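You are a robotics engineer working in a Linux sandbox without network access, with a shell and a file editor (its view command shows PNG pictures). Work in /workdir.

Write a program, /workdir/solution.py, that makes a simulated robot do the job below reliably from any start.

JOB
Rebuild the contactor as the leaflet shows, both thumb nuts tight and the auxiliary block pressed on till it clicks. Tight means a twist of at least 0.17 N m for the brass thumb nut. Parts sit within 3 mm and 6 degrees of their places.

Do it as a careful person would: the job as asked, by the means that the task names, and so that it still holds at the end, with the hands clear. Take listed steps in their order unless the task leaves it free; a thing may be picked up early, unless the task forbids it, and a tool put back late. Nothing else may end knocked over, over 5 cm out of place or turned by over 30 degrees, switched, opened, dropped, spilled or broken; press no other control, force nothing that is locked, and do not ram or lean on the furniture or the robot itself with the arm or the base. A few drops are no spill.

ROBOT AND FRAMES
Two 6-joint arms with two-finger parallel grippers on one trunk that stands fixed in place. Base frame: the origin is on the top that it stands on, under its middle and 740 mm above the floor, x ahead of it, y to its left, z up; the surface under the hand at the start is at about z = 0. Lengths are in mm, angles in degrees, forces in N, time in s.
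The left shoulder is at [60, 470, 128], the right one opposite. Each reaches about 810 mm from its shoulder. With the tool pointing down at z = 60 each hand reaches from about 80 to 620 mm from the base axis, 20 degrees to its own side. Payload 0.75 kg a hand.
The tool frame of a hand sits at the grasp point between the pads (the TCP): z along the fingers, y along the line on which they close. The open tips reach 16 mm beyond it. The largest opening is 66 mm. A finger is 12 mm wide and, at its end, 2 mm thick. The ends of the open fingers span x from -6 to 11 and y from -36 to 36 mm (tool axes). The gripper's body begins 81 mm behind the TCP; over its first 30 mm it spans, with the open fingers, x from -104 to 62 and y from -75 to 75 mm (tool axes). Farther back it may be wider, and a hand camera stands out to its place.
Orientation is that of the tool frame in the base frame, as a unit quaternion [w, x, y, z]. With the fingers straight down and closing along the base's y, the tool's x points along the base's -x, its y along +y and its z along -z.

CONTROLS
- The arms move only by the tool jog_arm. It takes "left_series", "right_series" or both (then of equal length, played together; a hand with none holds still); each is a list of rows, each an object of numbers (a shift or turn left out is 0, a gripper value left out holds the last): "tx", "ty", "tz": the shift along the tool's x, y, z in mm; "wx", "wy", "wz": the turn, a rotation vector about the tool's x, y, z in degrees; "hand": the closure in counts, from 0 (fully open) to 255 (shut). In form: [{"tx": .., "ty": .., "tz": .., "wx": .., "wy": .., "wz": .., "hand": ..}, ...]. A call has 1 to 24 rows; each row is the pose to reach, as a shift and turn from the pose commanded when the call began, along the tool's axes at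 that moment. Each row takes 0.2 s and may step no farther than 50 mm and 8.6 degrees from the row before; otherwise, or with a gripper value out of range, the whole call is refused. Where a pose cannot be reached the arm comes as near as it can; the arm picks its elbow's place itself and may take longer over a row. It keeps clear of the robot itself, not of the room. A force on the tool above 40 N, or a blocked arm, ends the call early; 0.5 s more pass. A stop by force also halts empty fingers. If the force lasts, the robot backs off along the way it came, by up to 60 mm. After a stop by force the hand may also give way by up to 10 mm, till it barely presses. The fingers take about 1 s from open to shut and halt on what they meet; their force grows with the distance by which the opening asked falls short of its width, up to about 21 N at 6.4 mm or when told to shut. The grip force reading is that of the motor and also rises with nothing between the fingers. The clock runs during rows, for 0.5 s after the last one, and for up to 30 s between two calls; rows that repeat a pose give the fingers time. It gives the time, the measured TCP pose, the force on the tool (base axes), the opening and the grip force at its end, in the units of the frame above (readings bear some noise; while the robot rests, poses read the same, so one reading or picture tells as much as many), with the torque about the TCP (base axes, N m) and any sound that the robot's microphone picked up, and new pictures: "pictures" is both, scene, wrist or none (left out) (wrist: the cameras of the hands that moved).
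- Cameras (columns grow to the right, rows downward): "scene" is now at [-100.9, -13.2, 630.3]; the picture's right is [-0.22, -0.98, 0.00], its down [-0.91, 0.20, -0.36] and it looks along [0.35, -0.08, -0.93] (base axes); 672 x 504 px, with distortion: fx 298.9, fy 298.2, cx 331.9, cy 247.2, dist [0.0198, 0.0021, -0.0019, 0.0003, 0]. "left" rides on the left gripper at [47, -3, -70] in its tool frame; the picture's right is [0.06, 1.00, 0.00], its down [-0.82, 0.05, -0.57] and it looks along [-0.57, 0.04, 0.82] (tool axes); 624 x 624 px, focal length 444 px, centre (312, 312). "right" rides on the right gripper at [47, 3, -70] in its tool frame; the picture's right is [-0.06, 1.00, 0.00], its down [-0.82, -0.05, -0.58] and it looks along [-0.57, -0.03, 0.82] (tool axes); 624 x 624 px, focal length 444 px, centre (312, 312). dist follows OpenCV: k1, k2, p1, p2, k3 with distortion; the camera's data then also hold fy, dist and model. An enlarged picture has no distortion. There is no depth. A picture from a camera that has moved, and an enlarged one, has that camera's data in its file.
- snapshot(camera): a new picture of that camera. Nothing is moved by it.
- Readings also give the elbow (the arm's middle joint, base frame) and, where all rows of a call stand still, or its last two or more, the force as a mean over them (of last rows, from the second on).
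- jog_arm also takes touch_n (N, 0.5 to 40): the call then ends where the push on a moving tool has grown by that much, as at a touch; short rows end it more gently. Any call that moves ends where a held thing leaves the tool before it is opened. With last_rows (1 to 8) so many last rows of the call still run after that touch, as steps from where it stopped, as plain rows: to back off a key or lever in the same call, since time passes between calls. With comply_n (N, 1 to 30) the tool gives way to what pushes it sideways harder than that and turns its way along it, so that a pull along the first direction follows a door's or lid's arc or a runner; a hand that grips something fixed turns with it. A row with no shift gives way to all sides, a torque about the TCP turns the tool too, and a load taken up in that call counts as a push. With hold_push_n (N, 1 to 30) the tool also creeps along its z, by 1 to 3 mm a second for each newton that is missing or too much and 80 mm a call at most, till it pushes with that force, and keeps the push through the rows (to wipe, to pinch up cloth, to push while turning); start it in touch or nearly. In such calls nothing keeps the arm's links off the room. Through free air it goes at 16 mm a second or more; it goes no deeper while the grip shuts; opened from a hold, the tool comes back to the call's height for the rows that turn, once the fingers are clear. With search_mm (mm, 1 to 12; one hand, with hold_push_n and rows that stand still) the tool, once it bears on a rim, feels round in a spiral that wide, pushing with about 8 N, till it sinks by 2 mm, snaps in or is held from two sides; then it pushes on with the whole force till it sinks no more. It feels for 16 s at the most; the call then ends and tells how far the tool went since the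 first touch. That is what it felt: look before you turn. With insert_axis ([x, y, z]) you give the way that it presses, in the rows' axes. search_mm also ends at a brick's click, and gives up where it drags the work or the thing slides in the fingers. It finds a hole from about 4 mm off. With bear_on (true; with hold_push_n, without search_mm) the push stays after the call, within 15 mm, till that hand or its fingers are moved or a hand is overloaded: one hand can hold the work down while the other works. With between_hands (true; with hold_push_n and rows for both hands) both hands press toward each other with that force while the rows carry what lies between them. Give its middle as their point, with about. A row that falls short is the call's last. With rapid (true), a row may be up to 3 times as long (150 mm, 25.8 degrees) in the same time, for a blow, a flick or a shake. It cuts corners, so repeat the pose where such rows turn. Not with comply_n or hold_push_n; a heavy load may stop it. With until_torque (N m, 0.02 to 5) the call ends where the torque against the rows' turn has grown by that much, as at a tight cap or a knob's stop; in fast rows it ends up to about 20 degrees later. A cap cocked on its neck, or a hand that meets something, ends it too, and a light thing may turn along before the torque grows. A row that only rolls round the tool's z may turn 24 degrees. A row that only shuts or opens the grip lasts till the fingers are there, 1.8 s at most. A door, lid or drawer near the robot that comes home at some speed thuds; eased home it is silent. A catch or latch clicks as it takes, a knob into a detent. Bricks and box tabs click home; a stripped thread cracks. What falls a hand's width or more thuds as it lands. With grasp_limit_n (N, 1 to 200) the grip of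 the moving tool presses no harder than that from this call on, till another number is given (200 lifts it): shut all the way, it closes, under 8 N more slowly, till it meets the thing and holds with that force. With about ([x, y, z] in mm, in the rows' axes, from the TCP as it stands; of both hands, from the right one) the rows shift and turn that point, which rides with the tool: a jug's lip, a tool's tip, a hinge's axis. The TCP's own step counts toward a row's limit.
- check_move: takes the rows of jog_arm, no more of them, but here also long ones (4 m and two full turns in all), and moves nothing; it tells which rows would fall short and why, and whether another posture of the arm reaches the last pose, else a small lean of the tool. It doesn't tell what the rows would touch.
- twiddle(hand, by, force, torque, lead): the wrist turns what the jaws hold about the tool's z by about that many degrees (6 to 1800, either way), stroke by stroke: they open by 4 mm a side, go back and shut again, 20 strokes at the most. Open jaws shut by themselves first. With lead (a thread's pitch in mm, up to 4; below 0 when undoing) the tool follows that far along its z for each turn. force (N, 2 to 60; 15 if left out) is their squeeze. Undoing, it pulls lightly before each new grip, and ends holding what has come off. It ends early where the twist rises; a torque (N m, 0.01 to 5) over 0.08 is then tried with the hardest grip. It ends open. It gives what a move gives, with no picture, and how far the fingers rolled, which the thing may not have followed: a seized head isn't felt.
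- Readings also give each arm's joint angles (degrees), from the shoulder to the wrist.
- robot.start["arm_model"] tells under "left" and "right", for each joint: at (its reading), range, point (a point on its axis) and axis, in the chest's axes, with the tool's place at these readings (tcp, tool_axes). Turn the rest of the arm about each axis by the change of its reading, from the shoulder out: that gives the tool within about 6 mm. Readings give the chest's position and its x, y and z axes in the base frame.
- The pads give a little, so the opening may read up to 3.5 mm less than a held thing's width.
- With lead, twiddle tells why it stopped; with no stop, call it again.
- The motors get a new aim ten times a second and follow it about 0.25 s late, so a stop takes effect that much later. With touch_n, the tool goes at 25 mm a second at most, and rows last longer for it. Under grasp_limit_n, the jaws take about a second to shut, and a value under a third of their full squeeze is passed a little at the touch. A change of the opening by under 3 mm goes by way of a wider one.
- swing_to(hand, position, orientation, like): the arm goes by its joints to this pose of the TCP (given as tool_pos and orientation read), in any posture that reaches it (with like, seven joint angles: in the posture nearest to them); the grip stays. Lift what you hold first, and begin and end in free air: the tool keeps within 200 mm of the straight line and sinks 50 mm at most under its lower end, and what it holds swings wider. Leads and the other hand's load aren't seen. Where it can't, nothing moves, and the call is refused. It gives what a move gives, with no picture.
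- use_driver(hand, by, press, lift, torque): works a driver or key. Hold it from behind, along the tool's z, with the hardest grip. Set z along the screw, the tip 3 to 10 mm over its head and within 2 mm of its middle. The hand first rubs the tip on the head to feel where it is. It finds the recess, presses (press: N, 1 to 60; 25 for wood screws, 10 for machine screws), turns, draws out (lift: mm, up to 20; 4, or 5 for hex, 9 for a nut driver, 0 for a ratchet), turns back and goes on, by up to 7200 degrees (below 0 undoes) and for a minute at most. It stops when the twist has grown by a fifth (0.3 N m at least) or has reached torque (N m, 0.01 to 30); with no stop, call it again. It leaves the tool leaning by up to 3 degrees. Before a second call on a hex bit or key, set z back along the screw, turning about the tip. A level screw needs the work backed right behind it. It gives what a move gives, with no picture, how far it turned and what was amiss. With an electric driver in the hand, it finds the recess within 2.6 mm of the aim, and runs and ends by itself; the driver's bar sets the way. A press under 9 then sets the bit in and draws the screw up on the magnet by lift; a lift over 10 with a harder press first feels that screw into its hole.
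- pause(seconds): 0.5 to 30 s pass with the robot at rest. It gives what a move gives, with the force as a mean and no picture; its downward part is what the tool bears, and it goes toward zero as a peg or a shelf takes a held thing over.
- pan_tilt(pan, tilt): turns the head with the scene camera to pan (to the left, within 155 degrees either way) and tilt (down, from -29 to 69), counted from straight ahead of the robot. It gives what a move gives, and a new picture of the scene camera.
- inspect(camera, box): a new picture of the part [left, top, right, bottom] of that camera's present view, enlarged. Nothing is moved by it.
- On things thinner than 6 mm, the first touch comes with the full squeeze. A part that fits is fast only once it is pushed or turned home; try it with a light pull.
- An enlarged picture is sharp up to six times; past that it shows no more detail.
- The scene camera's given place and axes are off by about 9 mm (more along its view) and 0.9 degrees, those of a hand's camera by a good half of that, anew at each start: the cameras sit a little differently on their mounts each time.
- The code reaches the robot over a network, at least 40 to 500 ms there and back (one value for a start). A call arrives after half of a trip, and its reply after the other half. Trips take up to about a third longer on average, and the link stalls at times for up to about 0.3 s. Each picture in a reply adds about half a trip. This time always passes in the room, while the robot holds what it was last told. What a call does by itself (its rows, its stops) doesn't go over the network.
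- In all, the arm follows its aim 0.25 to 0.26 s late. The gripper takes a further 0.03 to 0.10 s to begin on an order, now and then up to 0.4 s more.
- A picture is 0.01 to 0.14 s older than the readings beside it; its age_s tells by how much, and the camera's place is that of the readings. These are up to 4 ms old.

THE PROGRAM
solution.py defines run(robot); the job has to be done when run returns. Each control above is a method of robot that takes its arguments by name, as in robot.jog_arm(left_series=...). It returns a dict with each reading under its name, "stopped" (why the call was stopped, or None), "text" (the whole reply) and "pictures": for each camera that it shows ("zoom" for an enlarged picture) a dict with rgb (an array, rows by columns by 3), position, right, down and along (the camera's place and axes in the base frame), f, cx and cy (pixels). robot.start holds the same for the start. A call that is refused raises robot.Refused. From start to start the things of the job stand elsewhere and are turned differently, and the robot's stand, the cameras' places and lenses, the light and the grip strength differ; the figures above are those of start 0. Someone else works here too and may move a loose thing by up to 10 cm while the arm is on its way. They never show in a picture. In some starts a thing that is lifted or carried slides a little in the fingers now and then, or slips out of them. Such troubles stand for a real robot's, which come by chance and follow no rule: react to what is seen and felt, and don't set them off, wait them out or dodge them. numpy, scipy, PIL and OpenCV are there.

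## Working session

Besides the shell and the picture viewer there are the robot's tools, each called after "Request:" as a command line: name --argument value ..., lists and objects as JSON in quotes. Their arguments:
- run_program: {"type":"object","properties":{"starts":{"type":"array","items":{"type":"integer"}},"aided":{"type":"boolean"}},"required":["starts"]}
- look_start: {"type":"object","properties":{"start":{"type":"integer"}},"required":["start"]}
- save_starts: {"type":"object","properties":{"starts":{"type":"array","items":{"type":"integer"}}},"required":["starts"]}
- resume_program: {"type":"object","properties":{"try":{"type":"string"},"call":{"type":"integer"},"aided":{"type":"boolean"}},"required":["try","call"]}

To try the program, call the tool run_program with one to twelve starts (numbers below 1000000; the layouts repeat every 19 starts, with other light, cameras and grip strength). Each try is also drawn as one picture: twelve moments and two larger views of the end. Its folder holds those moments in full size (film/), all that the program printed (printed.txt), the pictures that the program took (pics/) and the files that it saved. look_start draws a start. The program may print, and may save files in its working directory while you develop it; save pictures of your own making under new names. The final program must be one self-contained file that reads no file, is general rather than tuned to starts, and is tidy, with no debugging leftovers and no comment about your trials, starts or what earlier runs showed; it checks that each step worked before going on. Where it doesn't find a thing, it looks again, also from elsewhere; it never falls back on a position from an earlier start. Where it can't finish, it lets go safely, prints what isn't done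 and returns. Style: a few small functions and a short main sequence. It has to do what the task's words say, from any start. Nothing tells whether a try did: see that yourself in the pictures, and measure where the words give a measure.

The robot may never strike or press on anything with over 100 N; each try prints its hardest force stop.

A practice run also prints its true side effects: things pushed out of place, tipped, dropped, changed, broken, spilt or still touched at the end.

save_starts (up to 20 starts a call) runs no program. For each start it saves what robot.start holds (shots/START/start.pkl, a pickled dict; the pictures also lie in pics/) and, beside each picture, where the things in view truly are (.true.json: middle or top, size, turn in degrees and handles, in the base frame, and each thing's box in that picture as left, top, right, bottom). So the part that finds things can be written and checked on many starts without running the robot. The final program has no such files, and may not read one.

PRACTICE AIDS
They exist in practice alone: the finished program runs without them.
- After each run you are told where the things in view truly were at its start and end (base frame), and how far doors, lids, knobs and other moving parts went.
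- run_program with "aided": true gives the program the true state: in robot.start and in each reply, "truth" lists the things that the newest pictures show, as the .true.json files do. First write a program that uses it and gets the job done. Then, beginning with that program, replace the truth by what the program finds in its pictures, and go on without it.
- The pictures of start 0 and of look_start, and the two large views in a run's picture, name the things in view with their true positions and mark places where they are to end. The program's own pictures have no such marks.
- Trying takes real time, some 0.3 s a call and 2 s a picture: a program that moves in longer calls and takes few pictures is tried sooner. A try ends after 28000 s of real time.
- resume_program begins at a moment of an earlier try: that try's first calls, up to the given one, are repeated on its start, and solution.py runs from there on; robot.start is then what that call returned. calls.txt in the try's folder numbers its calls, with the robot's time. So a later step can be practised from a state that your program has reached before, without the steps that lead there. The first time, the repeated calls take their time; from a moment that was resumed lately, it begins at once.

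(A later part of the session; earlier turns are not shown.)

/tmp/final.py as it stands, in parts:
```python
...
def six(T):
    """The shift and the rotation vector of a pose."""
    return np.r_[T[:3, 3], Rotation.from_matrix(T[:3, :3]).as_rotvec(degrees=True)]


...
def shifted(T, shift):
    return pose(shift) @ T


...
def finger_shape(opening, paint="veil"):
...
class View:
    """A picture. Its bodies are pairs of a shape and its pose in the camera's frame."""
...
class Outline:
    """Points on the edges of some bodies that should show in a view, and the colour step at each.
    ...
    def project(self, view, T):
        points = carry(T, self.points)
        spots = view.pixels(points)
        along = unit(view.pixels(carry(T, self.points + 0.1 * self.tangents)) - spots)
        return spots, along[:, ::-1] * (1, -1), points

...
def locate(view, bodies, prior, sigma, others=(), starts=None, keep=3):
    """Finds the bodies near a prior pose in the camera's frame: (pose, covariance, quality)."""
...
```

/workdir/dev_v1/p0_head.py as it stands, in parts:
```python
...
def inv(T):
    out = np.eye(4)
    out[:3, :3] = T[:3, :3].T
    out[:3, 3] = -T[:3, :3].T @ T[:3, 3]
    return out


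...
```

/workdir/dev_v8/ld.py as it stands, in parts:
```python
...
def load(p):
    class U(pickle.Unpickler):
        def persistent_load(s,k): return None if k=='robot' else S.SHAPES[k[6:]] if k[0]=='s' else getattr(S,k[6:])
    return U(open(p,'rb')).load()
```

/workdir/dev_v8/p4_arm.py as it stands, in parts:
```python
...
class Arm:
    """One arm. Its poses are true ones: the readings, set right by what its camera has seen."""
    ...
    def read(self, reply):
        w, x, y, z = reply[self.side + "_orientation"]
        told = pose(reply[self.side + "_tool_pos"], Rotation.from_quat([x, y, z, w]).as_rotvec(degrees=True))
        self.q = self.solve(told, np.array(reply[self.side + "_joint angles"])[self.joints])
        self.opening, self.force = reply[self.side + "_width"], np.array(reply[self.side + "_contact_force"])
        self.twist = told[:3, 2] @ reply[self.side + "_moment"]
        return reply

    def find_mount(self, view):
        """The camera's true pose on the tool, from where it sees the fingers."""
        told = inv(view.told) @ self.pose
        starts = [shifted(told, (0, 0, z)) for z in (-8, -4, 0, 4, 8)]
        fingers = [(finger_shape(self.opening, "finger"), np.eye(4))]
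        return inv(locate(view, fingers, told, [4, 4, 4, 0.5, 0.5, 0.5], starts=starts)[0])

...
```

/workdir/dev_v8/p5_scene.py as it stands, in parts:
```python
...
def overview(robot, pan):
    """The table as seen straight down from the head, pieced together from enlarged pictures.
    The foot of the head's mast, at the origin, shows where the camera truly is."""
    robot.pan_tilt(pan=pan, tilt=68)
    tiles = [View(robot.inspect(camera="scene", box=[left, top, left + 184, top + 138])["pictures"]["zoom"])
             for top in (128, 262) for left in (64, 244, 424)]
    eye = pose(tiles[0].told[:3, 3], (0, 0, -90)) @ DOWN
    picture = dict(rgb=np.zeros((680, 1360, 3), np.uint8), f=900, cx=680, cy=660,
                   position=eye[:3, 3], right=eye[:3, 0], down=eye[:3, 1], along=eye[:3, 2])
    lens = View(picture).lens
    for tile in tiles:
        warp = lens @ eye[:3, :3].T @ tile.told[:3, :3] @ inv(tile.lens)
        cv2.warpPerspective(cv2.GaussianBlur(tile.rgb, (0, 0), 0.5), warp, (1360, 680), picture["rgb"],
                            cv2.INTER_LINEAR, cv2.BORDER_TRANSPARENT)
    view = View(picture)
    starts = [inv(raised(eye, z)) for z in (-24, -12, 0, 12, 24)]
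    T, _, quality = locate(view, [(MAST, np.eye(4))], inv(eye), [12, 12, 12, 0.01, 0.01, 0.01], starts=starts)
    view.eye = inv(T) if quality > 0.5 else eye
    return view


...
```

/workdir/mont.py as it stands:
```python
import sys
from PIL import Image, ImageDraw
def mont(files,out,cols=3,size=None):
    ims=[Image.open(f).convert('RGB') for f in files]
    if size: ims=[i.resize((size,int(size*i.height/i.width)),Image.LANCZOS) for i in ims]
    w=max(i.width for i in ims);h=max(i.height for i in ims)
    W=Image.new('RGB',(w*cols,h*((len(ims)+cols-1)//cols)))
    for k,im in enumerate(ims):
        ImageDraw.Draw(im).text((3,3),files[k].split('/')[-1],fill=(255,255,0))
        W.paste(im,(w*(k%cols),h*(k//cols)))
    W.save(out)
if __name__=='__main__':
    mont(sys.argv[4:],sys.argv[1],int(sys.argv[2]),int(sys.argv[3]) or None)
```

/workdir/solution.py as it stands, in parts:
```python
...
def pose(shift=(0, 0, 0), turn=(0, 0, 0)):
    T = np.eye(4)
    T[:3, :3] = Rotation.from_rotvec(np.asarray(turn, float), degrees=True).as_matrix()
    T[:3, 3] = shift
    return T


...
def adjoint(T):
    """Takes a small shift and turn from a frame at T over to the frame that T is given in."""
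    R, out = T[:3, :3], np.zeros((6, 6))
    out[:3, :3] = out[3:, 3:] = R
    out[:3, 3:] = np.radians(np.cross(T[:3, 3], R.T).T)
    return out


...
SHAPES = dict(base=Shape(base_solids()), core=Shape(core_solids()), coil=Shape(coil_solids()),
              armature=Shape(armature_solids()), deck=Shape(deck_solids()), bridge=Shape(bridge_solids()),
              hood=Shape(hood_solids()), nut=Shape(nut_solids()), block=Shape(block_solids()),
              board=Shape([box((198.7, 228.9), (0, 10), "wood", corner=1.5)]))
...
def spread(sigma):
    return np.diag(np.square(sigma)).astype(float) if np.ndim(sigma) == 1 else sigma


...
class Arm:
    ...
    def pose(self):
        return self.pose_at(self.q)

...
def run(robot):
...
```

```bash
cd /workdir && python3 - <<'E'
p='dev/p4_arm.py'; s=open(p).read()
s=s.replace("for z in (-8, -4, 0, 4, 8)]","for z in range(-26, 27, 2)]").replace("told, [4, 4, 4, 0.5, 0.5, 0.5], starts=starts)[0])","told, [5, 5, 2, 0.6, 0.6, 0.6], starts=starts, keep=12)[0])")
open(p,'w').write(s)
p='dev/p5_scene.py'; s=open(p).read()
s=s.replace("for z in (-24, -12, 0, 12, 24)]","for z in range(-48, 49, 12)]")
open(p,'w').write(s)
E
python3 final.py; cat > /tmp/t5.py <<'E'
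import sys,json,glob,pickle,time
sys.path.insert(0,'/workdir')
from solution import *
np.set_printoptions(suppress=True,precision=1,linewidth=200)
class R: pass
ims=[]
for s,side in ((105,'left'),(103,'right'),(500,'right'),(1,'left')):
    r=R(); r.start=pickle.load(open(f'shots/{s}/start.pkl','rb'))
    a=Arm(r,side); fs=[(finger_shape(a.opening,'finger'),np.eye(4))]
    for k in (.94,.97,1.03,1.06,1):
        p=dict(r.start['pictures'][side]); p['f']*=k
        v=View(p); told=inv(v.told)@a.pose
        T,_,q=locate(v,fs,told,[5,5,2,.6,.6,.6],starts=[shifted(told,(0,0,z)) for z in range(-24,25,2)],keep=12)
        print(s,k,round(p['f']),round(q,2),six(T@inv(told)),six(inv(T))[:3])
    im=(255*(v.rgb/255.)**.5).astype(np.uint8); ol=Outline(v,fs,T,[],6)
    for p in ol.project(v,T)[0]: cv2.circle(im,(int(p[0]*16),int(p[1]*16)),14,(255,0,255),-1,cv2.LINE_AA,4)
    ims.append(im[150:])
cv2.imwrite('/tmp/m.png',np.vstack([np.hstack(ims[:2]),np.hstack(ims[2:])])[...,::-1])
E
python3 /tmp/t5.py
```

```text
unused: ['_', '__init__', 'run']
undefined: ['Rotation', 'cv2', 'inv', 'np', 'refusal', 'trouble']
long: [] lines 1420
105 0.94 417 0.72 [ -2.7   4.4 -22.5   2.1   1.7   0.6] [ 37.3  -0.9 -49.7]
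105 0.97 431 0.79 [ -0.6   6.2 -21.2   3.1   0.3   0.3] [ 39.1  -2.5 -49.8]
105 1.03 457 0.85 [ -0.6   3.3 -16.9   1.4   0.4   0.3] [ 39.9  -2.4 -54.7]
105 1.06 471 0.89 [ -0.7   1.9 -14.8   0.5   0.4   0.2] [ 40.3  -2.4 -57.2]
105 1 444 0.81 [ -0.6   4.7 -19.1   2.2   0.3   0.3] [ 39.5  -2.5 -52.3]
103 0.94 417 0.82 [ -6.    4.1 -21.8   1.3   0.2   0.4] [ 38.2   7.2 -50.6]
103 0.97 431 0.81 [ -5.4   3.1 -19.2   0.7  -0.    0.4] [ 39.1   6.8 -53.2]
103 1.03 457 0.89 [ -3.9   2.2 -14.5   0.3  -0.9   0.2] [ 41.3   5.6 -57.6]
103 1.06 471 0.93 [ -3.8   1.1 -12.3  -0.4  -0.9   0.2] [ 41.8   5.5 -60. ]
103 1 444 0.84 [ -5.1   2.4 -17.2   0.3  -0.3   0.4] [ 39.8   6.6 -55.3]
500 0.94 417 0.86 [-0.8  2.  11.9  0.4 -0.5 -0.2] [ 51.4   3.6 -74.8]
500 0.97 431 0.84 [-0.8  1.2 14.7 -0.2 -0.5 -0.2] [ 52.2   3.6 -77.6]
500 1.03 457 0.72 [-1.7 -0.  20.6 -1.   0.1 -0.1] [ 54.3   4.8 -83.3]
500 1.06 471 0.69 [-2.1 -0.6 23.7 -1.4  0.3 -0.1] [ 55.3   5.4 -86.3]
500 1 444 0.77 [-1.1  0.6 17.5 -0.6 -0.3 -0.2] [ 53.2   4.  -80.3]
1 0.94 417 0.84 [1.1 1.  5.6 0.4 1.1 0.4] [ 51.7  -3.7 -74. ]
1 0.97 431 0.81 [ 1.2  0.1  8.3 -0.2  1.1  0.3] [ 52.5  -3.8 -76.7]
1 1.03 457 0.7 [ 2.  -1.1 13.9 -1.   0.5  0.2] [ 54.5  -4.7 -82.2]
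1 1.06 471 0.67 [ 2.3 -1.7 16.7 -1.4  0.3  0.2] [ 55.4  -5.1 -84.8]
1 1 444 0.75 [ 1.5 -0.5 10.9 -0.6  0.8  0.3] [ 53.5  -4.1 -79.3]
```

View /tmp/m.png

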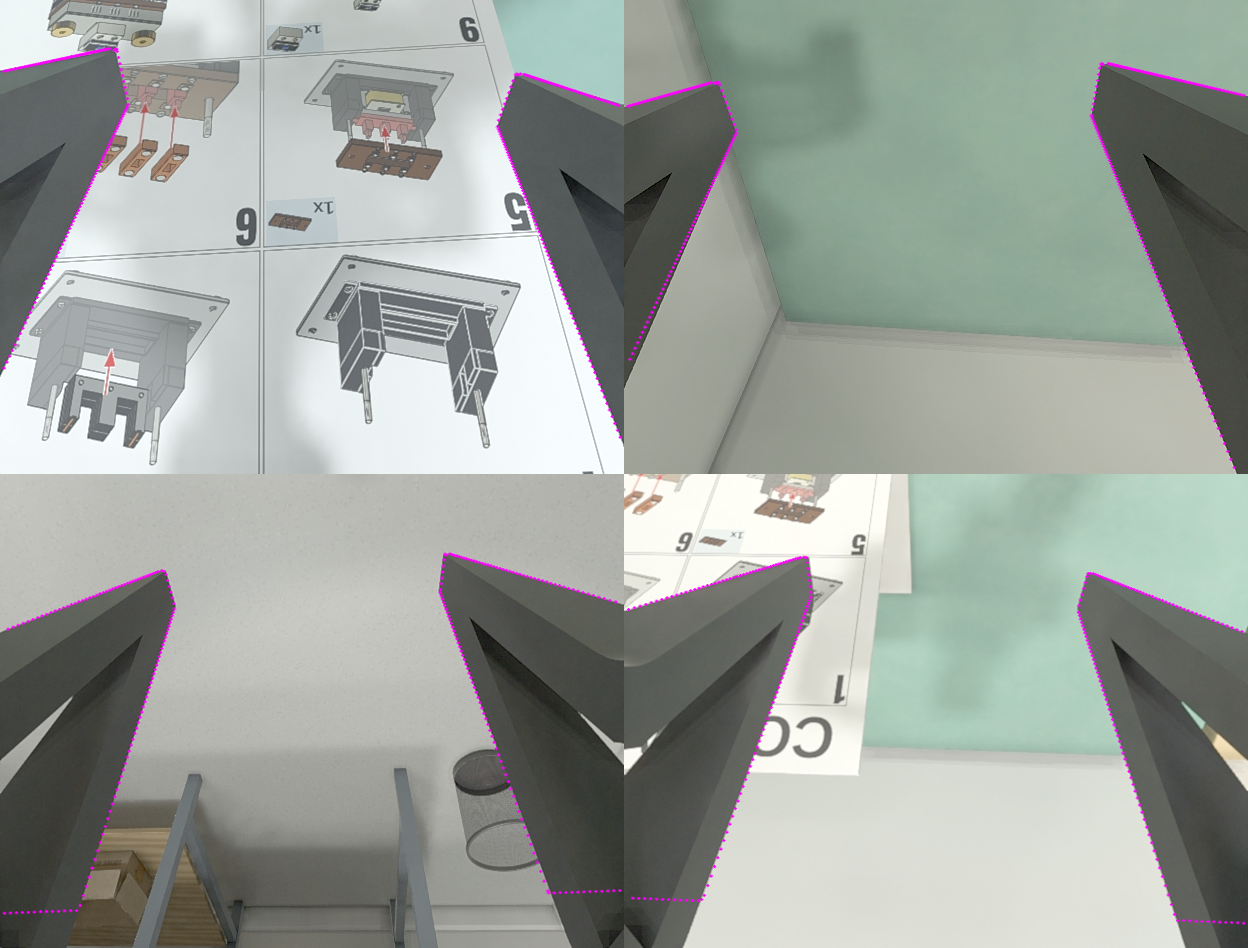

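```bash
cd /workdir && cat > /tmp/t6.py <<'E'
import sys,json,glob,pickle,time
sys.path.insert(0,'/workdir')
from solution import *
from PIL import Image
np.set_printoptions(suppress=True,precision=1,linewidth=200)
def pic(f):
    d=json.load(open(f[:-4]+'.json')); d['rgb']=np.array(Image.open(f).convert('RGB')); return d
for f,B in (('105/pics/016_left',(134,-46,-84)),('105/pics/021_left',(134,-46,-84)),('103/pics/025_right',(150,15,-76)),('103/pics/030_right',(150,15,-76))):
    B=pose((*B[:2],0),(0,0,B[2])); b=[(SHAPES['base'],np.eye(4))]
    v=View(pic('runs/040_start'+f+'.png')); P=inv(v.told)@B; A=adjoint(inv(P)); sg=A@spread([10,10,12,3,3,4])@A.T
    T,_,q=locate(v,b,P,sg,starts=[shifted(P,(0,0,z))@pose(turn=(0,0,t)) for z in (-24,-16,-8,0) for t in (-4,0,4)],keep=8)
    out=[]
    for k in (.94,.97,1,1.03,1.06,1.1,1.15):
        p=pic('runs/040_start'+f+'.png'); p['f']*=k; v=View(p); P=shifted(T,(0,0,(k-1)*(T[2,3]-30)))
        out.append('%.2f:%.2f'%(k,locate(v,b,P,sg*.1)[2]))
    print(f,out)
E
python3 /tmp/t6.py; python3 mont.py /tmp/m.png 4 380 runs/040_start103/pics/{1432,1435,1444,1447,1460,1468,1480,1494,1505,1518,1537,1541}_right.png; grep -n pan_tilt runs/040_start103/calls.txt | tail -4; python3 mont.py /tmp/m2.png 6 260 $(ls runs/040_start103/pics/*scene.png | sort -t/ -k4 -n | tail -17)
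```

```text
105/pics/016_left ['0.94:0.80', '0.97:0.88', '1.00:0.91', '1.03:0.82', '1.06:0.74', '1.10:0.65', '1.15:0.60']
105/pics/021_left ['0.94:0.69', '0.97:0.76', '1.00:0.86', '1.03:0.77', '1.06:0.67', '1.10:0.60', '1.15:0.52']
103/pics/025_right ['0.94:0.68', '0.97:0.80', '1.00:0.86', '1.03:0.82', '1.06:0.74', '1.10:0.62', '1.15:0.54']
103/pics/030_right ['0.94:0.66', '0.97:0.73', '1.00:0.76', '1.03:0.65', '1.06:0.59', '1.10:0.54', '1.15:0.49']
1126:1126 1875.2 s pan_tilt
1201:1201 2017.2 s pan_tilt
1390:1390 2475.4 s pan_tilt
1486:1486 2641.9 s pan_tilt
```

View /tmp/m.png

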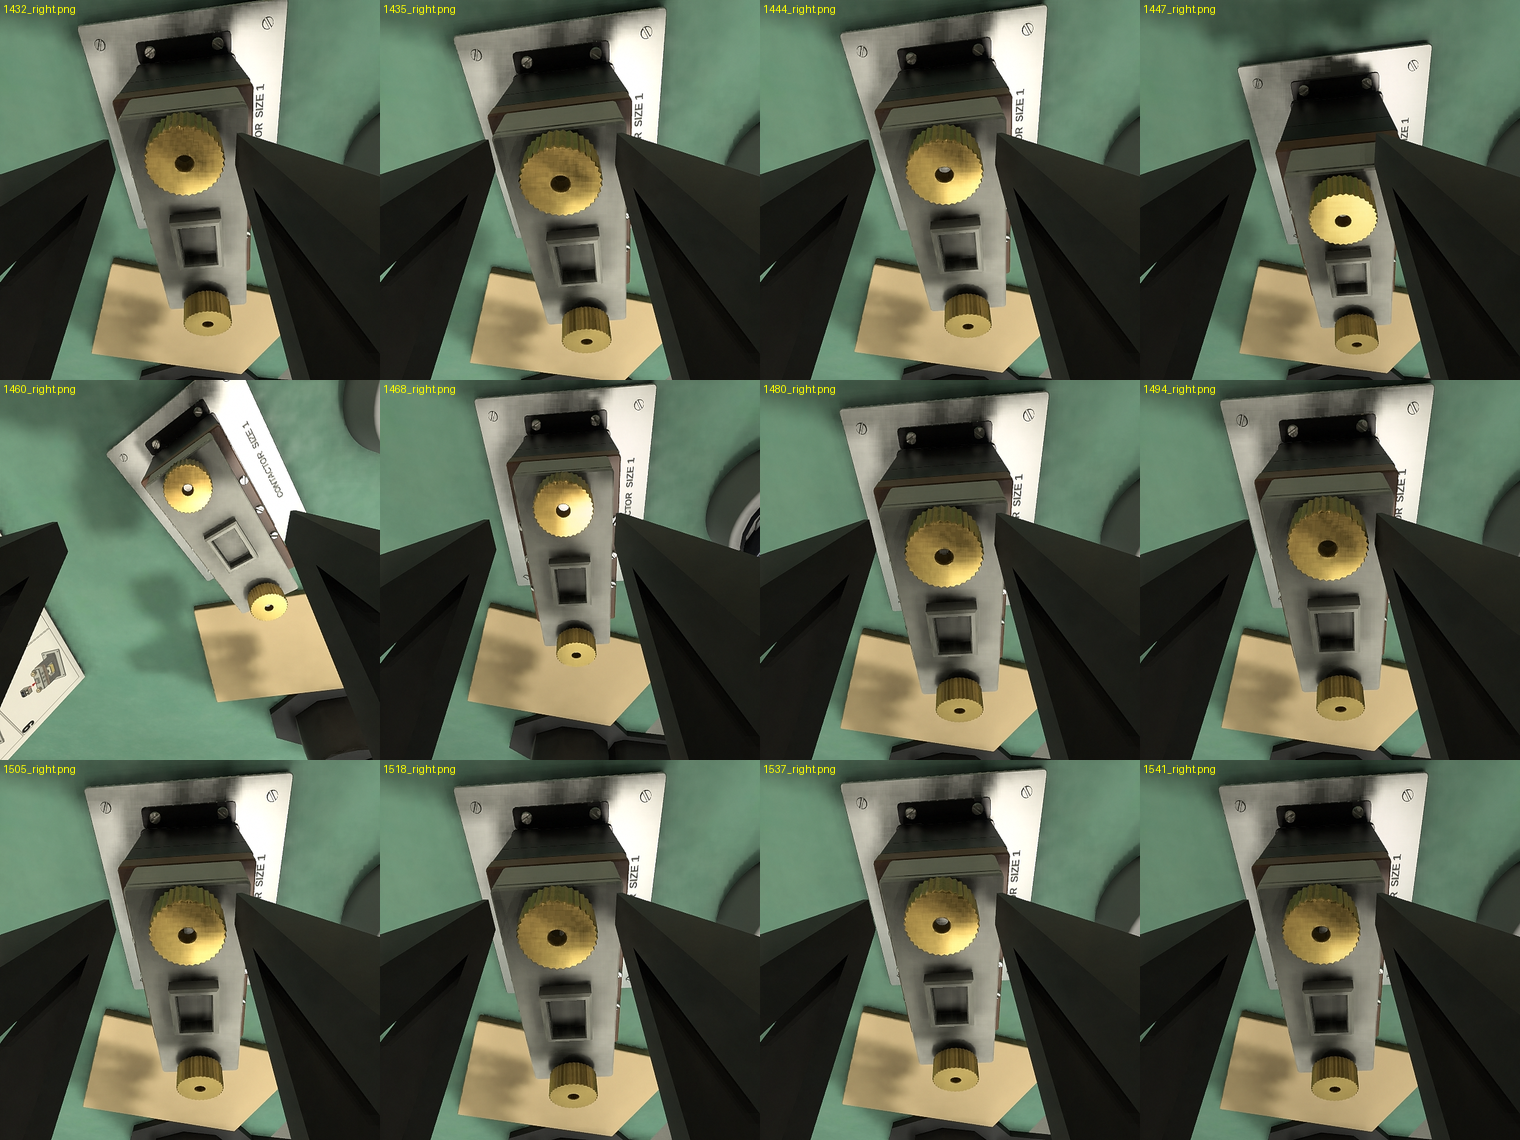

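```bash
cd /workdir; for r in runs/040_start*; do echo $r $(stat -c %y $r/solution.py $r/pics/000_left.png $r/calls.txt $r/film.png | cut -c12-19); done; grep -n pan_tilt runs/040_start104/calls.txt; ls runs/040_start104/pics/*right.png | xargs -n1 basename | sort -n | sed 's/_right.png//' | tr '\n' ' '
```

```text
runs/040_start100 12:22:00 00:00:00 00:00:00 00:00:00
runs/040_start101 12:21:39 00:00:00 00:00:00 00:00:00
runs/040_start102 12:21:39 00:00:00 00:00:00 00:00:00
runs/040_start103 12:21:39 00:00:00 00:00:00 00:00:00
runs/040_start104 12:21:39 00:00:00 00:00:00 00:00:00
runs/040_start105 12:22:01 00:00:00 00:00:00 00:00:00
5:5 15.8 s pan_tilt
524:524 750.9 s pan_tilt
802:802 1316.7 s pan_tilt
000 025 027 030 264 267 282 285 321 326 508 514 529 532 561 566 656 658 671 674 679 688 956 959 971 974 990 994 1195 1197 1212 1215 1218 1233 1237 
```

```bash
cd /workdir && python3 mont.py /tmp/m.png 4 380 runs/040_start104/pics/{529,532,561,566}_right.png $(ls runs/040_start104/pics/5[78]*_left.png | head -1) runs/040_start103/pics/{544,549}_right.png runs/040_start103/pics/561_left.png
```

```text
(no output)
```

View /tmp/m.png

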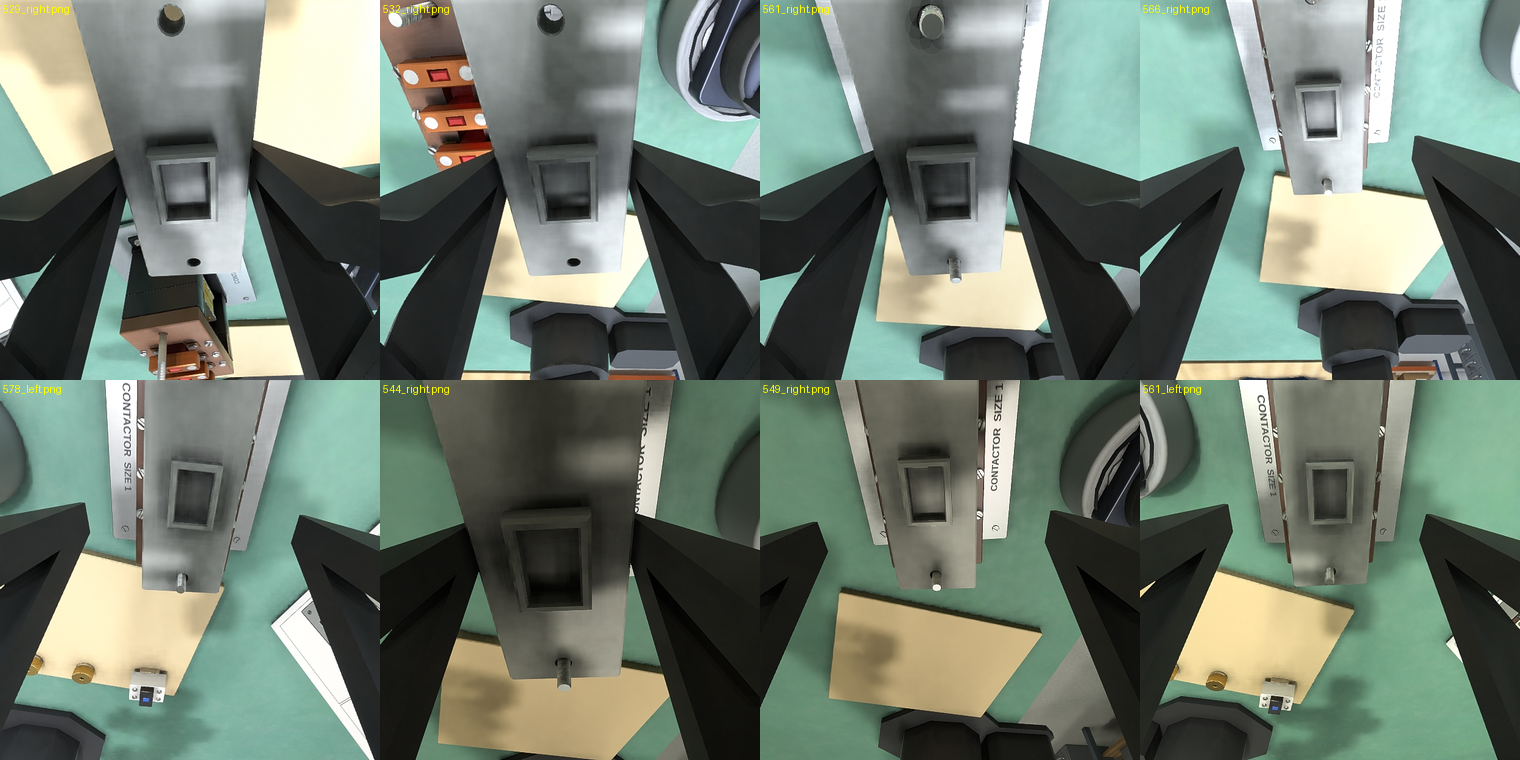

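Request:
run_program --starts '[105,106,107,108,109,110,111,112,113,114,115]'

```text
start 105: the program ran to its end; ended at 2123 s after 1292 calls; force stops 0; side effects: none; picture: runs/044_start105/film.png
truly, at the start (base frame, mm): contactor base middle [134.0, -46.0, 57.0], turned -84.0 degrees; iron core middle [28.0, 152.0, 28.0], turned -95.0 degrees; yellow coil middle [97.0, 131.0, 21.0], turned -109.0 degrees; red armature middle [174.0, 130.0, 31.0], turned -105.0 degrees; brown contact deck middle [22.0, -239.0, 16.0], turned -89.0 degrees; grey arc hood middle [112.0, -242.0, 25.0], turned -96.0 degrees; copper contact bridge middle [46.0, 246.0, 15.0], turned -96.0 degrees; copper contact bridge middle [117.0, 232.0, 15.0], turned -113.0 degrees; copper contact bridge middle [187.0, 219.0, 15.0], turned -92.0 degrees; brass thumb nut middle [16.0, -340.0, 18.0], turned -92.0 degrees; brass thumb nut middle [78.0, -343.0, 18.0], turned -92.0 degrees; white auxiliary block middle [158.0, -338.0, 27.0], turned -84.0 degrees; contactor leaflet middle [427.0, 14.0, 133.0], turned -84.0 degrees; magnet board middle [107.0, 185.0, 5.0], turned -101.0 degrees; housing board middle [89.0, -273.0, 9.0], turned -92.0 degrees
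truly, at the end (base frame, mm): contactor base middle [129.0, -40.0, 57.0], turned -92.0 degrees; yellow coil middle [130.0, -41.0, 36.0], turned -92.0 degrees; red armature middle [129.0, -40.0, 74.0], turned -92.0 degrees; brown contact deck middle [129.0, -40.0, 76.0], turned -92.0 degrees; grey arc hood middle [129.0, -40.0, 94.0], turned -92.0 degrees; copper contact bridge middle [129.0, -62.0, 91.0], turned -92.0 degrees; copper contact bridge middle [130.0, -40.0, 91.0], turned -92.0 degrees; brass thumb nut middle [131.0, 6.0, 109.0], turned -78.0 degrees; brass thumb nut middle [127.0, -86.0, 109.0], turned -125.0 degrees; white auxiliary block middle [129.0, -40.0, 118.0], turned -92.0 degrees; housing board middle [89.0, -273.0, 9.0], turned -92.0 degrees; magnet board middle [108.0, 185.0, 5.0], turned -101.0 degrees; contactor leaflet middle [427.0, 14.0, 133.0], turned -84.0 degrees
Mishap: the contactor is not where it was.
Mishap: the contactor is not where it was.
Mishap: the contactor is not where it was.
Mishap: the contactor is not where it was.
Mishap: the armature has slid in the fingers.
A nut is tight: it stood 0.26 N m.
A nut is tight: it stood 0.24 N m.
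The contactor is rebuilt.

start 106: the program ran to its end; ended at 1507 s after 999 calls; force stops 0; side effects: none; picture: runs/044_start106/film.png
truly, at the start (base frame, mm): contactor base middle [193.0, 61.0, 57.0], turned -85.0 degrees; iron core middle [63.0, 229.0, 28.0], turned -73.0 degrees; yellow coil middle [135.0, 236.0, 21.0], turned -87.0 degrees; red armature middle [208.0, 263.0, 31.0], turned -83.0 degrees; brown contact deck middle [45.0, -185.0, 16.0], turned -71.0 degrees; grey arc hood middle [132.0, -161.0, 25.0], turned -78.0 degrees; copper contact bridge middle [45.0, 323.0, 15.0], turned -74.0 degrees; copper contact bridge middle [116.0, 337.0, 15.0], turned -91.0 degrees; copper contact bridge middle [187.0, 351.0, 15.0], turned -70.0 degrees; brass thumb nut middle [71.0, -284.0, 18.0], turned -74.0 degrees; brass thumb nut middle [131.0, -267.0, 18.0], turned -74.0 degrees; white auxiliary block middle [205.0, -238.0, 27.0], turned -66.0 degrees; magnet board middle [125.0, 290.0, 5.0], turned -79.0 degrees; contactor leaflet middle [472.0, 48.0, 133.0], turned -75.0 degrees; housing board middle [119.0, -198.0, 9.0], turned -74.0 degrees
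truly, at the end (base frame, mm): contactor base middle [194.0, 72.0, 57.0], turned -98.0 degrees; yellow coil middle [194.0, 71.0, 36.0], turned -98.0 degrees; brown contact deck middle [194.0, 72.0, 76.0], turned -98.0 degrees; grey arc hood middle [194.0, 72.0, 94.0], turned -98.0 degrees; brass thumb nut middle [201.0, 117.0, 109.0], turned -55.0 degrees; brass thumb nut middle [188.0, 26.0, 109.0], turned -143.0 degrees; white auxiliary block middle [194.0, 72.0, 118.0], turned -98.0 degrees; magnet board middle [124.0, 290.0, 5.0], turned -79.0 degrees; housing board middle [119.0, -198.0, 9.0], turned -74.0 degrees; contactor leaflet middle [472.0, 48.0, 133.0], turned -75.0 degrees
A nut is tight: it stood 0.26 N m.
A nut is tight: it stood 0.29 N m.
The contactor is rebuilt.

start 107: the program ran to its end; ended at 1740 s after 1034 calls; force stops 0; side effects: none; picture: runs/044_start107/film.png
truly, at the start (base frame, mm): contactor base middle [151.0, 51.0, 57.0], turned -116.0 degrees; iron core middle [61.0, 240.0, 28.0], turned -83.0 degrees; yellow coil middle [133.0, 235.0, 21.0], turned -97.0 degrees; red armature middle [209.0, 249.0, 31.0], turned -93.0 degrees; brown contact deck middle [8.0, -165.0, 16.0], turned -85.0 degrees; grey arc hood middle [98.0, -163.0, 25.0], turned -92.0 degrees; copper contact bridge middle [59.0, 336.0, 15.0], turned -84.0 degrees; copper contact bridge middle [131.0, 338.0, 15.0], turned -101.0 degrees; copper contact bridge middle [203.0, 339.0, 15.0], turned -80.0 degrees; brass thumb nut middle [9.0, -267.0, 18.0], turned -88.0 degrees; brass thumb nut middle [71.0, -266.0, 18.0], turned -88.0 degrees; white auxiliary block middle [150.0, -255.0, 27.0], turned -80.0 degrees; magnet board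 middle [132.0, 290.0, 5.0], turned -89.0 degrees; contactor leaflet middle [414.0, -12.0, 133.0], turned -91.0 degrees
truly, at the end (base frame, mm): contactor base middle [150.0, 61.0, 57.0], turned -124.0 degrees; iron core middle [150.0, 61.0, 31.0], turned -124.0 degrees; yellow coil middle [150.0, 61.0, 36.0], turned -124.0 degrees; brown contact deck middle [151.0, 62.0, 76.0], turned -124.0 degrees; grey arc hood middle [151.0, 62.0, 94.0], turned -124.0 degrees; brass thumb nut middle [176.0, 100.0, 109.0], turned -130.0 degrees; brass thumb nut middle [125.0, 23.0, 109.0], turned -112.0 degrees; white auxiliary block middle [151.0, 62.0, 118.0], turned -124.0 degrees; magnet board middle [132.0, 290.0, 5.0], turned -89.0 degrees; housing board middle [77.0, -195.0, 9.0], turned -88.0 degrees; contactor leaflet middle [414.0, -12.0, 133.0], turned -91.0 degrees
Mishap: the bridge has slid in the fingers.
Mishap: the bridge has slid in the fingers.
A nut is tight: it stood 0.28 N m.
A nut is tight: it stood 0.27 N m.
The contactor is rebuilt.

start 108: the program ran to its end; ended at 1645 s after 992 calls; force stops 0; side effects: none; picture: runs/044_start108/film.png
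truly, at the start (base frame, mm): contactor base middle [165.0, 46.0, 57.0], turned -78.0 degrees; iron core middle [21.0, 233.0, 28.0], turned -90.0 degrees; yellow coil middle [92.0, 219.0, 21.0], turned -104.0 degrees; red armature middle [169.0, 225.0, 31.0], turned -100.0 degrees; brown contact deck middle [63.0, -153.0, 16.0], turned -95.0 degrees; grey arc hood middle [152.0, -166.0, 25.0], turned -102.0 degrees; copper contact bridge middle [30.0, 329.0, 15.0], turned -91.0 degrees; copper contact bridge middle [102.0, 322.0, 15.0], turned -108.0 degrees; copper contact bridge middle [174.0, 315.0, 15.0], turned -87.0 degrees; brass thumb nut middle [46.0, -253.0, 18.0], turned -98.0 degrees; brass thumb nut middle [107.0, -262.0, 18.0], turned -98.0 degrees; white auxiliary block middle [188.0, -266.0, 27.0], turned -90.0 degrees; magnet board middle [97.0, 274.0, 5.0], turned -96.0 degrees; housing board middle [125.0, -194.0, 9.0], turned -98.0 degrees
truly, at the end (base frame, mm): contactor base middle [168.0, 52.0, 57.0], turned -84.0 degrees; yellow coil middle [168.0, 51.0, 36.0], turned -84.0 degrees; brown contact deck middle [169.0, 52.0, 76.0], turned -84.0 degrees; grey arc hood middle [169.0, 52.0, 94.0], turned -84.0 degrees; brass thumb nut middle [164.0, 98.0, 109.0], turned -116.0 degrees; brass thumb nut middle [173.0, 6.0, 109.0], turned -124.0 degrees; white auxiliary block middle [169.0, 52.0, 118.0], turned -84.0 degrees; magnet board middle [97.0, 274.0, 5.0], turned -96.0 degrees; housing board middle [125.0, -194.0, 9.0], turned -98.0 degrees; contactor leaflet middle [464.0, 3.0, 133.0], turned -98.0 degrees
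Mishap: the armature has slid in the fingers.
Mishap: the armature has slid in the fingers.
A nut is tight: it stood 0.30 N m.
A nut is tight: it stood 0.34 N m.
The contactor is rebuilt.

start 109: the program ran to its end; ended at 1370 s after 905 calls; force stops 0; side effects: none; picture: runs/044_start109/film.png
truly, at the start (base frame, mm): contactor base middle [200.0, 38.0, 57.0], turned -98.0 degrees; iron core middle [35.0, 225.0, 28.0], turned -88.0 degrees; yellow coil middle [107.0, 213.0, 21.0], turned -102.0 degrees; red armature middle [183.0, 221.0, 31.0], turned -98.0 degrees; brown contact deck middle [49.0, -156.0, 16.0], turned -90.0 degrees; grey arc hood middle [139.0, -160.0, 25.0], turned -97.0 degrees; copper contact bridge middle [42.0, 321.0, 15.0], turned -89.0 degrees; copper contact bridge middle [114.0, 316.0, 15.0], turned -106.0 degrees; copper contact bridge middle [186.0, 311.0, 15.0], turned -85.0 degrees; brass thumb nut middle [42.0, -258.0, 18.0], turned -93.0 degrees; brass thumb nut middle [104.0, -261.0, 18.0], turned -93.0 degrees; white auxiliary block middle [185.0, -256.0, 27.0], turned -85.0 degrees; magnet board middle [111.0, 268.0, 5.0], turned -94.0 degrees; housing board middle [115.0, -191.0, 9.0], turned -93.0 degrees
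truly, at the end (base frame, mm): contactor base middle [200.0, 42.0, 57.0], turned -97.0 degrees; yellow coil middle [200.0, 42.0, 36.0], turned -97.0 degrees; brown contact deck middle [200.0, 42.0, 76.0], turned -97.0 degrees; grey arc hood middle [200.0, 42.0, 94.0], turned -97.0 degrees; brass thumb nut middle [194.0, -3.0, 109.0], turned -137.0 degrees; brass thumb nut middle [206.0, 88.0, 109.0], turned -133.0 degrees; white auxiliary block middle [200.0, 42.0, 118.0], turned -97.0 degrees; magnet board middle [110.0, 268.0, 5.0], turned -94.0 degrees; housing board middle [116.0, -191.0, 9.0], turned -93.0 degrees; contactor leaflet middle [435.0, -32.0, 133.0], turned -97.0 degrees
Mishap: the bridge is not where it was.
A nut is tight: it stood 0.26 N m.
A nut is tight: it stood 0.34 N m.
The contactor is rebuilt.

start 110: the program ran to its end; ended at 1405 s after 940 calls; force stops 0; side effects: none; picture: runs/044_start110/film.png
truly, at the start (base frame, mm): contactor base middle [203.0, 46.0, 57.0], turned -107.0 degrees; iron core middle [39.0, 244.0, 28.0], turned -90.0 degrees; yellow coil middle [110.0, 229.0, 21.0], turned -104.0 degrees; red armature middle [187.0, 234.0, 31.0], turned -100.0 degrees; brown contact deck middle [24.0, -174.0, 16.0], turned -77.0 degrees; grey arc hood middle [112.0, -157.0, 25.0], turned -84.0 degrees; copper contact bridge middle [50.0, 339.0, 15.0], turned -91.0 degrees; copper contact bridge middle [121.0, 331.0, 15.0], turned -108.0 degrees; copper contact bridge middle [193.0, 323.0, 15.0], turned -87.0 degrees; brass thumb nut middle [40.0, -274.0, 18.0], turned -80.0 degrees; brass thumb nut middle [101.0, -263.0, 18.0], turned -80.0 degrees; white auxiliary block middle [178.0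, -241.0, 27.0], turned -72.0 degrees; magnet board middle [116.0, 284.0, 5.0], turned -96.0 degrees; contactor leaflet middle [463.0, -57.0, 133.0], turned -77.0 degrees
truly, at the end (base frame, mm): contactor base middle [202.0, 55.0, 57.0], turned -114.0 degrees; yellow coil middle [203.0, 54.0, 36.0], turned -114.0 degrees; brown contact deck middle [203.0, 56.0, 76.0], turned -114.0 degrees; grey arc hood middle [203.0, 56.0, 94.0], turned -114.0 degrees; brass thumb nut middle [221.0, 97.0, 109.0], turned -123.0 degrees; brass thumb nut middle [183.0, 13.0, 109.0], turned -105.0 degrees; white auxiliary block middle [203.0, 56.0, 118.0], turned -114.0 degrees; magnet board middle [115.0, 284.0, 5.0], turned -96.0 degrees; housing board middle [96.0, -193.0, 9.0], turned -80.0 degrees; contactor leaflet middle [463.0, -57.0, 133.0], turned -77.0 degrees
A nut is tight: it stood 0.30 N m.
A nut is tight: it stood 0.26 N m.
The contactor is rebuilt.

start 111: the program ran to its end; ended at 1474 s after 964 calls; force stops 0; side effects: none; picture: runs/044_start111/film.png
truly, at the start (base frame, mm): contactor base middle [140.0, 44.0, 57.0], turned -86.0 degrees; iron core middle [62.0, 219.0, 28.0], turned -75.0 degrees; yellow coil middle [134.0, 224.0, 21.0], turned -89.0 degrees; red armature middle [207.0, 249.0, 31.0], turned -85.0 degrees; brown contact deck middle [109.0, -149.0, 16.0], turned -108.0 degrees; grey arc hood middle [193.0, -180.0, 25.0], turned -115.0 degrees; copper contact bridge middle [47.0, 313.0, 15.0], turned -76.0 degrees; copper contact bridge middle [118.0, 325.0, 15.0], turned -93.0 degrees; copper contact bridge middle [189.0, 337.0, 15.0], turned -72.0 degrees; brass thumb nut middle [71.0, -244.0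, 18.0], turned -111.0 degrees; brass thumb nut middle [130.0, -265.0, 18.0], turned -111.0 degrees; white auxiliary block middle [207.0, -286.0, 27.0], turned -103.0 degrees; housing board middle [162.0, -203.0, 9.0], turned -111.0 degrees; magnet board middle [125.0, 278.0, 5.0], turned -81.0 degrees
truly, at the end (base frame, mm): contactor base middle [138.0, 46.0, 57.0], turned -88.0 degrees; yellow coil middle [138.0, 46.0, 36.0], turned -88.0 degrees; brown contact deck middle [139.0, 46.0, 76.0], turned -88.0 degrees; grey arc hood middle [138.0, 47.0, 94.0], turned -88.0 degrees; brass thumb nut middle [137.0, 92.0, 109.0], turned -129.0 degrees; brass thumb nut middle [139.0, 0.0, 109.0], turned -125.0 degrees; white auxiliary block middle [138.0, 47.0, 118.0], turned -88.0 degrees; magnet board middle [126.0, 278.0, 5.0], turned -81.0 degrees; housing board middle [162.0, -203.0, 9.0], turned -110.0 degrees; contactor leaflet middle [446.0, -7.0, 133.0], turned -85.0 degrees
A nut is tight: it stood 0.24 N m.
A nut is tight: it stood 0.26 N m.
The contactor is rebuilt.

start 112: the program ran to its end; ended at 1288 s after 916 calls; force stops 0; side effects: none; picture: runs/044_start112/film.png
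truly, at the start (base frame, mm): contactor base middle [159.0, 58.0, 57.0], turned -75.0 degrees; iron core middle [55.0, 220.0, 28.0], turned -83.0 degrees; yellow coil middle [127.0, 214.0, 21.0], turned -97.0 degrees; red armature middle [203.0, 228.0, 31.0], turned -93.0 degrees; brown contact deck middle [46.0, -136.0, 16.0], turned -85.0 degrees; grey arc hood middle [136.0, -134.0, 25.0], turned -92.0 degrees; copper contact bridge middle [53.0, 316.0, 15.0], turned -84.0 degrees; copper contact bridge middle [125.0, 317.0, 15.0], turned -101.0 degrees; copper contact bridge middle [197.0, 318.0, 15.0], turned -80.0 degrees; brass thumb nut middle [47.0, -238.0, 18.0], turned -88.0 degrees; brass thumb nut middle [109.0, -237.0, 18.0], turned -88.0 degrees; white auxiliary block middle [189.0, -226.0, 27.0], turned -80.0 degrees; magnet board middle [126.0, 269.0, 5.0], turned -89.0 degrees
truly, at the end (base frame, mm): contactor base middle [159.0, 63.0, 57.0], turned -78.0 degrees; yellow coil middle [159.0, 62.0, 36.0], turned -78.0 degrees; brown contact deck middle [159.0, 63.0, 76.0], turned -78.0 degrees; grey arc hood middle [158.0, 63.0, 94.0], turned -78.0 degrees; brass thumb nut middle [149.0, 108.0, 109.0], turned -150.0 degrees; brass thumb nut middle [168.0, 18.0, 109.0], turned -124.0 degrees; white auxiliary block middle [158.0, 63.0, 118.0], turned -78.0 degrees; magnet board middle [122.0, 266.0, 5.0], turned -89.0 degrees; housing board middle [115.0, -167.0, 9.0], turned -88.0 degrees; contactor leaflet middle [466.0, -12.0, 133.0], turned -110.0 degrees
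Mishap: the bridge is not on its seat.
A nut is tight: it stood 0.31 N m.
A nut is tight: it stood 0.32 N m.
The contactor is rebuilt.

start 113: the program ran to its end; ended at 1251 s after 852 calls; force stops 0; side effects: none; picture: runs/044_start113/film.png
truly, at the start (base frame, mm): contactor base middle [164.0, -40.0, 57.0], turned -96.0 degrees; iron core middle [52.0, 137.0, 28.0], turned -72.0 degrees; yellow coil middle [124.0, 145.0, 21.0], turned -86.0 degrees; red armature middle [195.0, 173.0, 31.0], turned -82.0 degrees; brown contact deck middle [26.0, -247.0, 16.0], turned -94.0 degrees; grey arc hood middle [115.0, -258.0, 25.0], turned -101.0 degrees; copper contact bridge middle [32.0, 230.0, 15.0], turned -73.0 degrees; copper contact bridge middle [102.0, 245.0, 15.0], turned -90.0 degrees; copper contact bridge middle [173.0, 260.0, 15.0], turned -69.0 degrees; brass thumb nut middle [11.0, -348.0, 18.0], turned -97.0 degrees; brass thumb nut middle [73.0, -355.0, 18.0], turned -97.0 degrees; white auxiliary block middle [153.0, -357.0, 27.0], turned -89.0 degrees; contactor leaflet middle [413.0, -122.0, 133.0], turned -78.0 degrees; magnet board middle [112.0, 198.0, 5.0], turned -78.0 degrees; housing board middle [90.0, -287.0, 9.0], turned -97.0 degrees
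truly, at the end (base frame, mm): contactor base middle [164.0, -39.0, 57.0], turned -97.0 degrees; yellow coil middle [165.0, -39.0, 36.0], turned -97.0 degrees; brown contact deck middle [164.0, -38.0, 76.0], turned -97.0 degrees; grey arc hood middle [163.0, -38.0, 94.0], turned -97.0 degrees; brass thumb nut middle [170.0, 7.0, 109.0], turned -84.0 degrees; brass thumb nut middle [158.0, -84.0, 109.0], turned -147.0 degrees; white auxiliary block middle [163.0, -38.0, 118.0], turned -97.0 degrees; magnet board middle [116.0, 200.0, 5.0], turned -78.0 degrees; housing board middle [90.0, -286.0, 9.0], turned -97.0 degrees; contactor leaflet middle [413.0, -122.0, 133.0], turned -78.0 degrees
A nut is tight: it stood 0.29 N m.
A nut is tight: it stood 0.31 N m.
The contactor is rebuilt.

start 114: the program ran to its end; ended at 1339 s after 870 calls; force stops 0; side effects: none; picture: runs/044_start114/film.png
truly, at the start (base frame, mm): contactor base middle [181.0, -48.0, 57.0], turned -88.0 degrees; iron core middle [18.0, 160.0, 28.0], turned -98.0 degrees; yellow coil middle [86.0, 135.0, 21.0], turned -112.0 degrees; red armature middle [163.0, 130.0, 31.0], turned -108.0 degrees; brown contact deck middle [12.0, -236.0, 16.0], turned -89.0 degrees; grey arc hood middle [102.0, -239.0, 25.0], turned -96.0 degrees; copper contact bridge middle [41.0, 253.0, 15.0], turned -99.0 degrees; copper contact bridge middle [111.0, 235.0, 15.0], turned -116.0 degrees; copper contact bridge middle [181.0, 218.0, 15.0], turned -95.0 degrees; brass thumb nut middle [7.0, -338.0, 18.0], turned -92.0 degrees; brass thumb nut middle [69.0, -340.0, 18.0], turned -92.0 degrees; white auxiliary block middle [149.0, -334.0, 27.0], turned -84.0 degrees; contactor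 leaflet middle [395.0, -181.0, 133.0], turned -87.0 degrees; magnet board middle [99.0, 189.0, 5.0], turned -104.0 degrees; housing board middle [79.0, -270.0, 9.0], turned -92.0 degrees
truly, at the end (base frame, mm): contactor base middle [188.0, -35.0, 57.0], turned -95.0 degrees; yellow coil middle [189.0, -36.0, 36.0], turned -95.0 degrees; red armature middle [188.0, -34.0, 74.0], turned -95.0 degrees; brown contact deck middle [189.0, -35.0, 76.0], turned -95.0 degrees; grey arc hood middle [188.0, -35.0, 94.0], turned -95.0 degrees; copper contact bridge middle [186.0, -57.0, 91.0], turned -95.0 degrees; copper contact bridge middle [188.0, -35.0, 91.0], turned -95.0 degrees; copper contact bridge middle [190.0, -13.0, 91.0], turned -95.0 degrees; brass thumb nut middle [192.0, 11.0, 109.0], turned 149.0 degrees; brass thumb nut middle [184.0, -81.0, 109.0], turned -130.0 degrees; white auxiliary block middle [188.0, -35.0, 118.0], turned -95.0 degrees; housing board middle [79.0, -270.0, 9.0], turned -92.0 degrees; magnet board middle [99.0, 189.0, 5.0], turned -104.0 degrees; contactor leaflet middle [395.0, -181.0, 133.0], turned -87.0 degrees
A nut is tight: it stood 0.35 N m.
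A nut is tight: it stood 0.27 N m.
The contactor is rebuilt.

start 115: the program ran to its end; ended at 1386 s after 894 calls; force stops 0; side effects: none; picture: runs/044_start115/film.png
truly, at the start (base frame, mm): contactor base middle [142.0, -1.0, 57.0], turned -71.0 degrees; iron core middle [-7.0, 213.0, 28.0], turned -86.0 degrees; yellow coil middle [65.0, 204.0, 21.0], turned -100.0 degrees; red armature middle [141.0, 215.0, 31.0], turned -96.0 degrees; brown contact deck middle [32.0, -191.0, 16.0], turned -106.0 degrees; grey arc hood middle [117.0, -219.0, 25.0], turned -113.0 degrees; copper contact bridge middle [-5.0, 309.0, 15.0], turned -87.0 degrees; copper contact bridge middle [67.0, 307.0, 15.0], turned -104.0 degrees; copper contact bridge middle [139.0, 305.0, 15.0], turned -83.0 degrees; brass thumb nut middle [-3.0, -287.0, 18.0], turned -109.0 degrees; brass thumb nut middle [56.0, -307.0, 18.0], turned -109.0 degrees; white auxiliary block middle [134.0, -325.0, 27.0], turned -101.0 degrees; contactor leaflet middle [372.0, 110.0, 133.0], turned -89.0 degrees; housing board middle [86.0, -243.0, 9.0], turned -109.0 degrees; magnet board middle [66.0, 259.0, 5.0], turned -92.0 degrees
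truly, at the end (base frame, mm): contactor base middle [141.0, 2.0, 57.0], turned -72.0 degrees; yellow coil middle [141.0, 1.0, 36.0], turned -72.0 degrees; brown contact deck middle [142.0, 3.0, 76.0], turned -72.0 degrees; grey arc hood middle [142.0, 3.0, 94.0], turned -72.0 degrees; brass thumb nut middle [127.0, 46.0, 109.0], turned -31.0 degrees; brass thumb nut middle [155.0, -42.0, 109.0], turned -148.0 degrees; white auxiliary block middle [142.0, 3.0, 118.0], turned -72.0 degrees; housing board middle [86.0, -243.0, 9.0], turned -109.0 degrees; magnet board middle [65.0, 259.0, 5.0], turned -91.0 degrees; contactor leaflet middle [372.0, 110.0, 133.0], turned -89.0 degrees
Mishap: the coil is not where it was.
Mishap: the armature left the fingers.
A nut is tight: it stood 0.28 N m.
A nut is tight: it stood 0.36 N m.
The contactor is rebuilt.
```

```bash
cd /workdir && cp solution.py solution_044.py && cp -r dev dev_v9 && cat > /tmp/pre.py <<'E'
import sys,glob,os,json,numpy as np,subprocess
from PIL import Image
out=[]
for r in sys.argv[1:]:
    fs=sorted(glob.glob(r+'/pics/*_left.png')+glob.glob(r+'/pics/*_right.png'),key=lambda f:int(os.path.basename(f).split('_')[0]))
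    best=None
    for f in fs:
        a=np.array(Image.open(f).convert('RGB'))[::3,::3].astype(float)
        red=((a[...,0]>70)&(a[...,0]>2.3*a[...,1])&(a[...,2]>0.7*a[...,1])).sum()
        if red>60: best=(best[1] if best else f,f)
    out.append(best[0]); print(best[0][5:],end=' ')
subprocess.run(['python3','mont.py','/tmp/m.png','4','400']+out)
E
python3 /tmp/pre.py runs/044_start*
```

```text
044_start105/pics/819_left.png 044_start106/pics/507_left.png 044_start107/pics/623_left.png 044_start108/pics/642_left.png 044_start109/pics/520_left.png 044_start110/pics/488_left.png 044_start111/pics/485_left.png 044_start112/pics/541_left.png 044_start113/pics/480_left.png 044_start114/pics/467_left.png 044_start115/pics/536_left.png 
```

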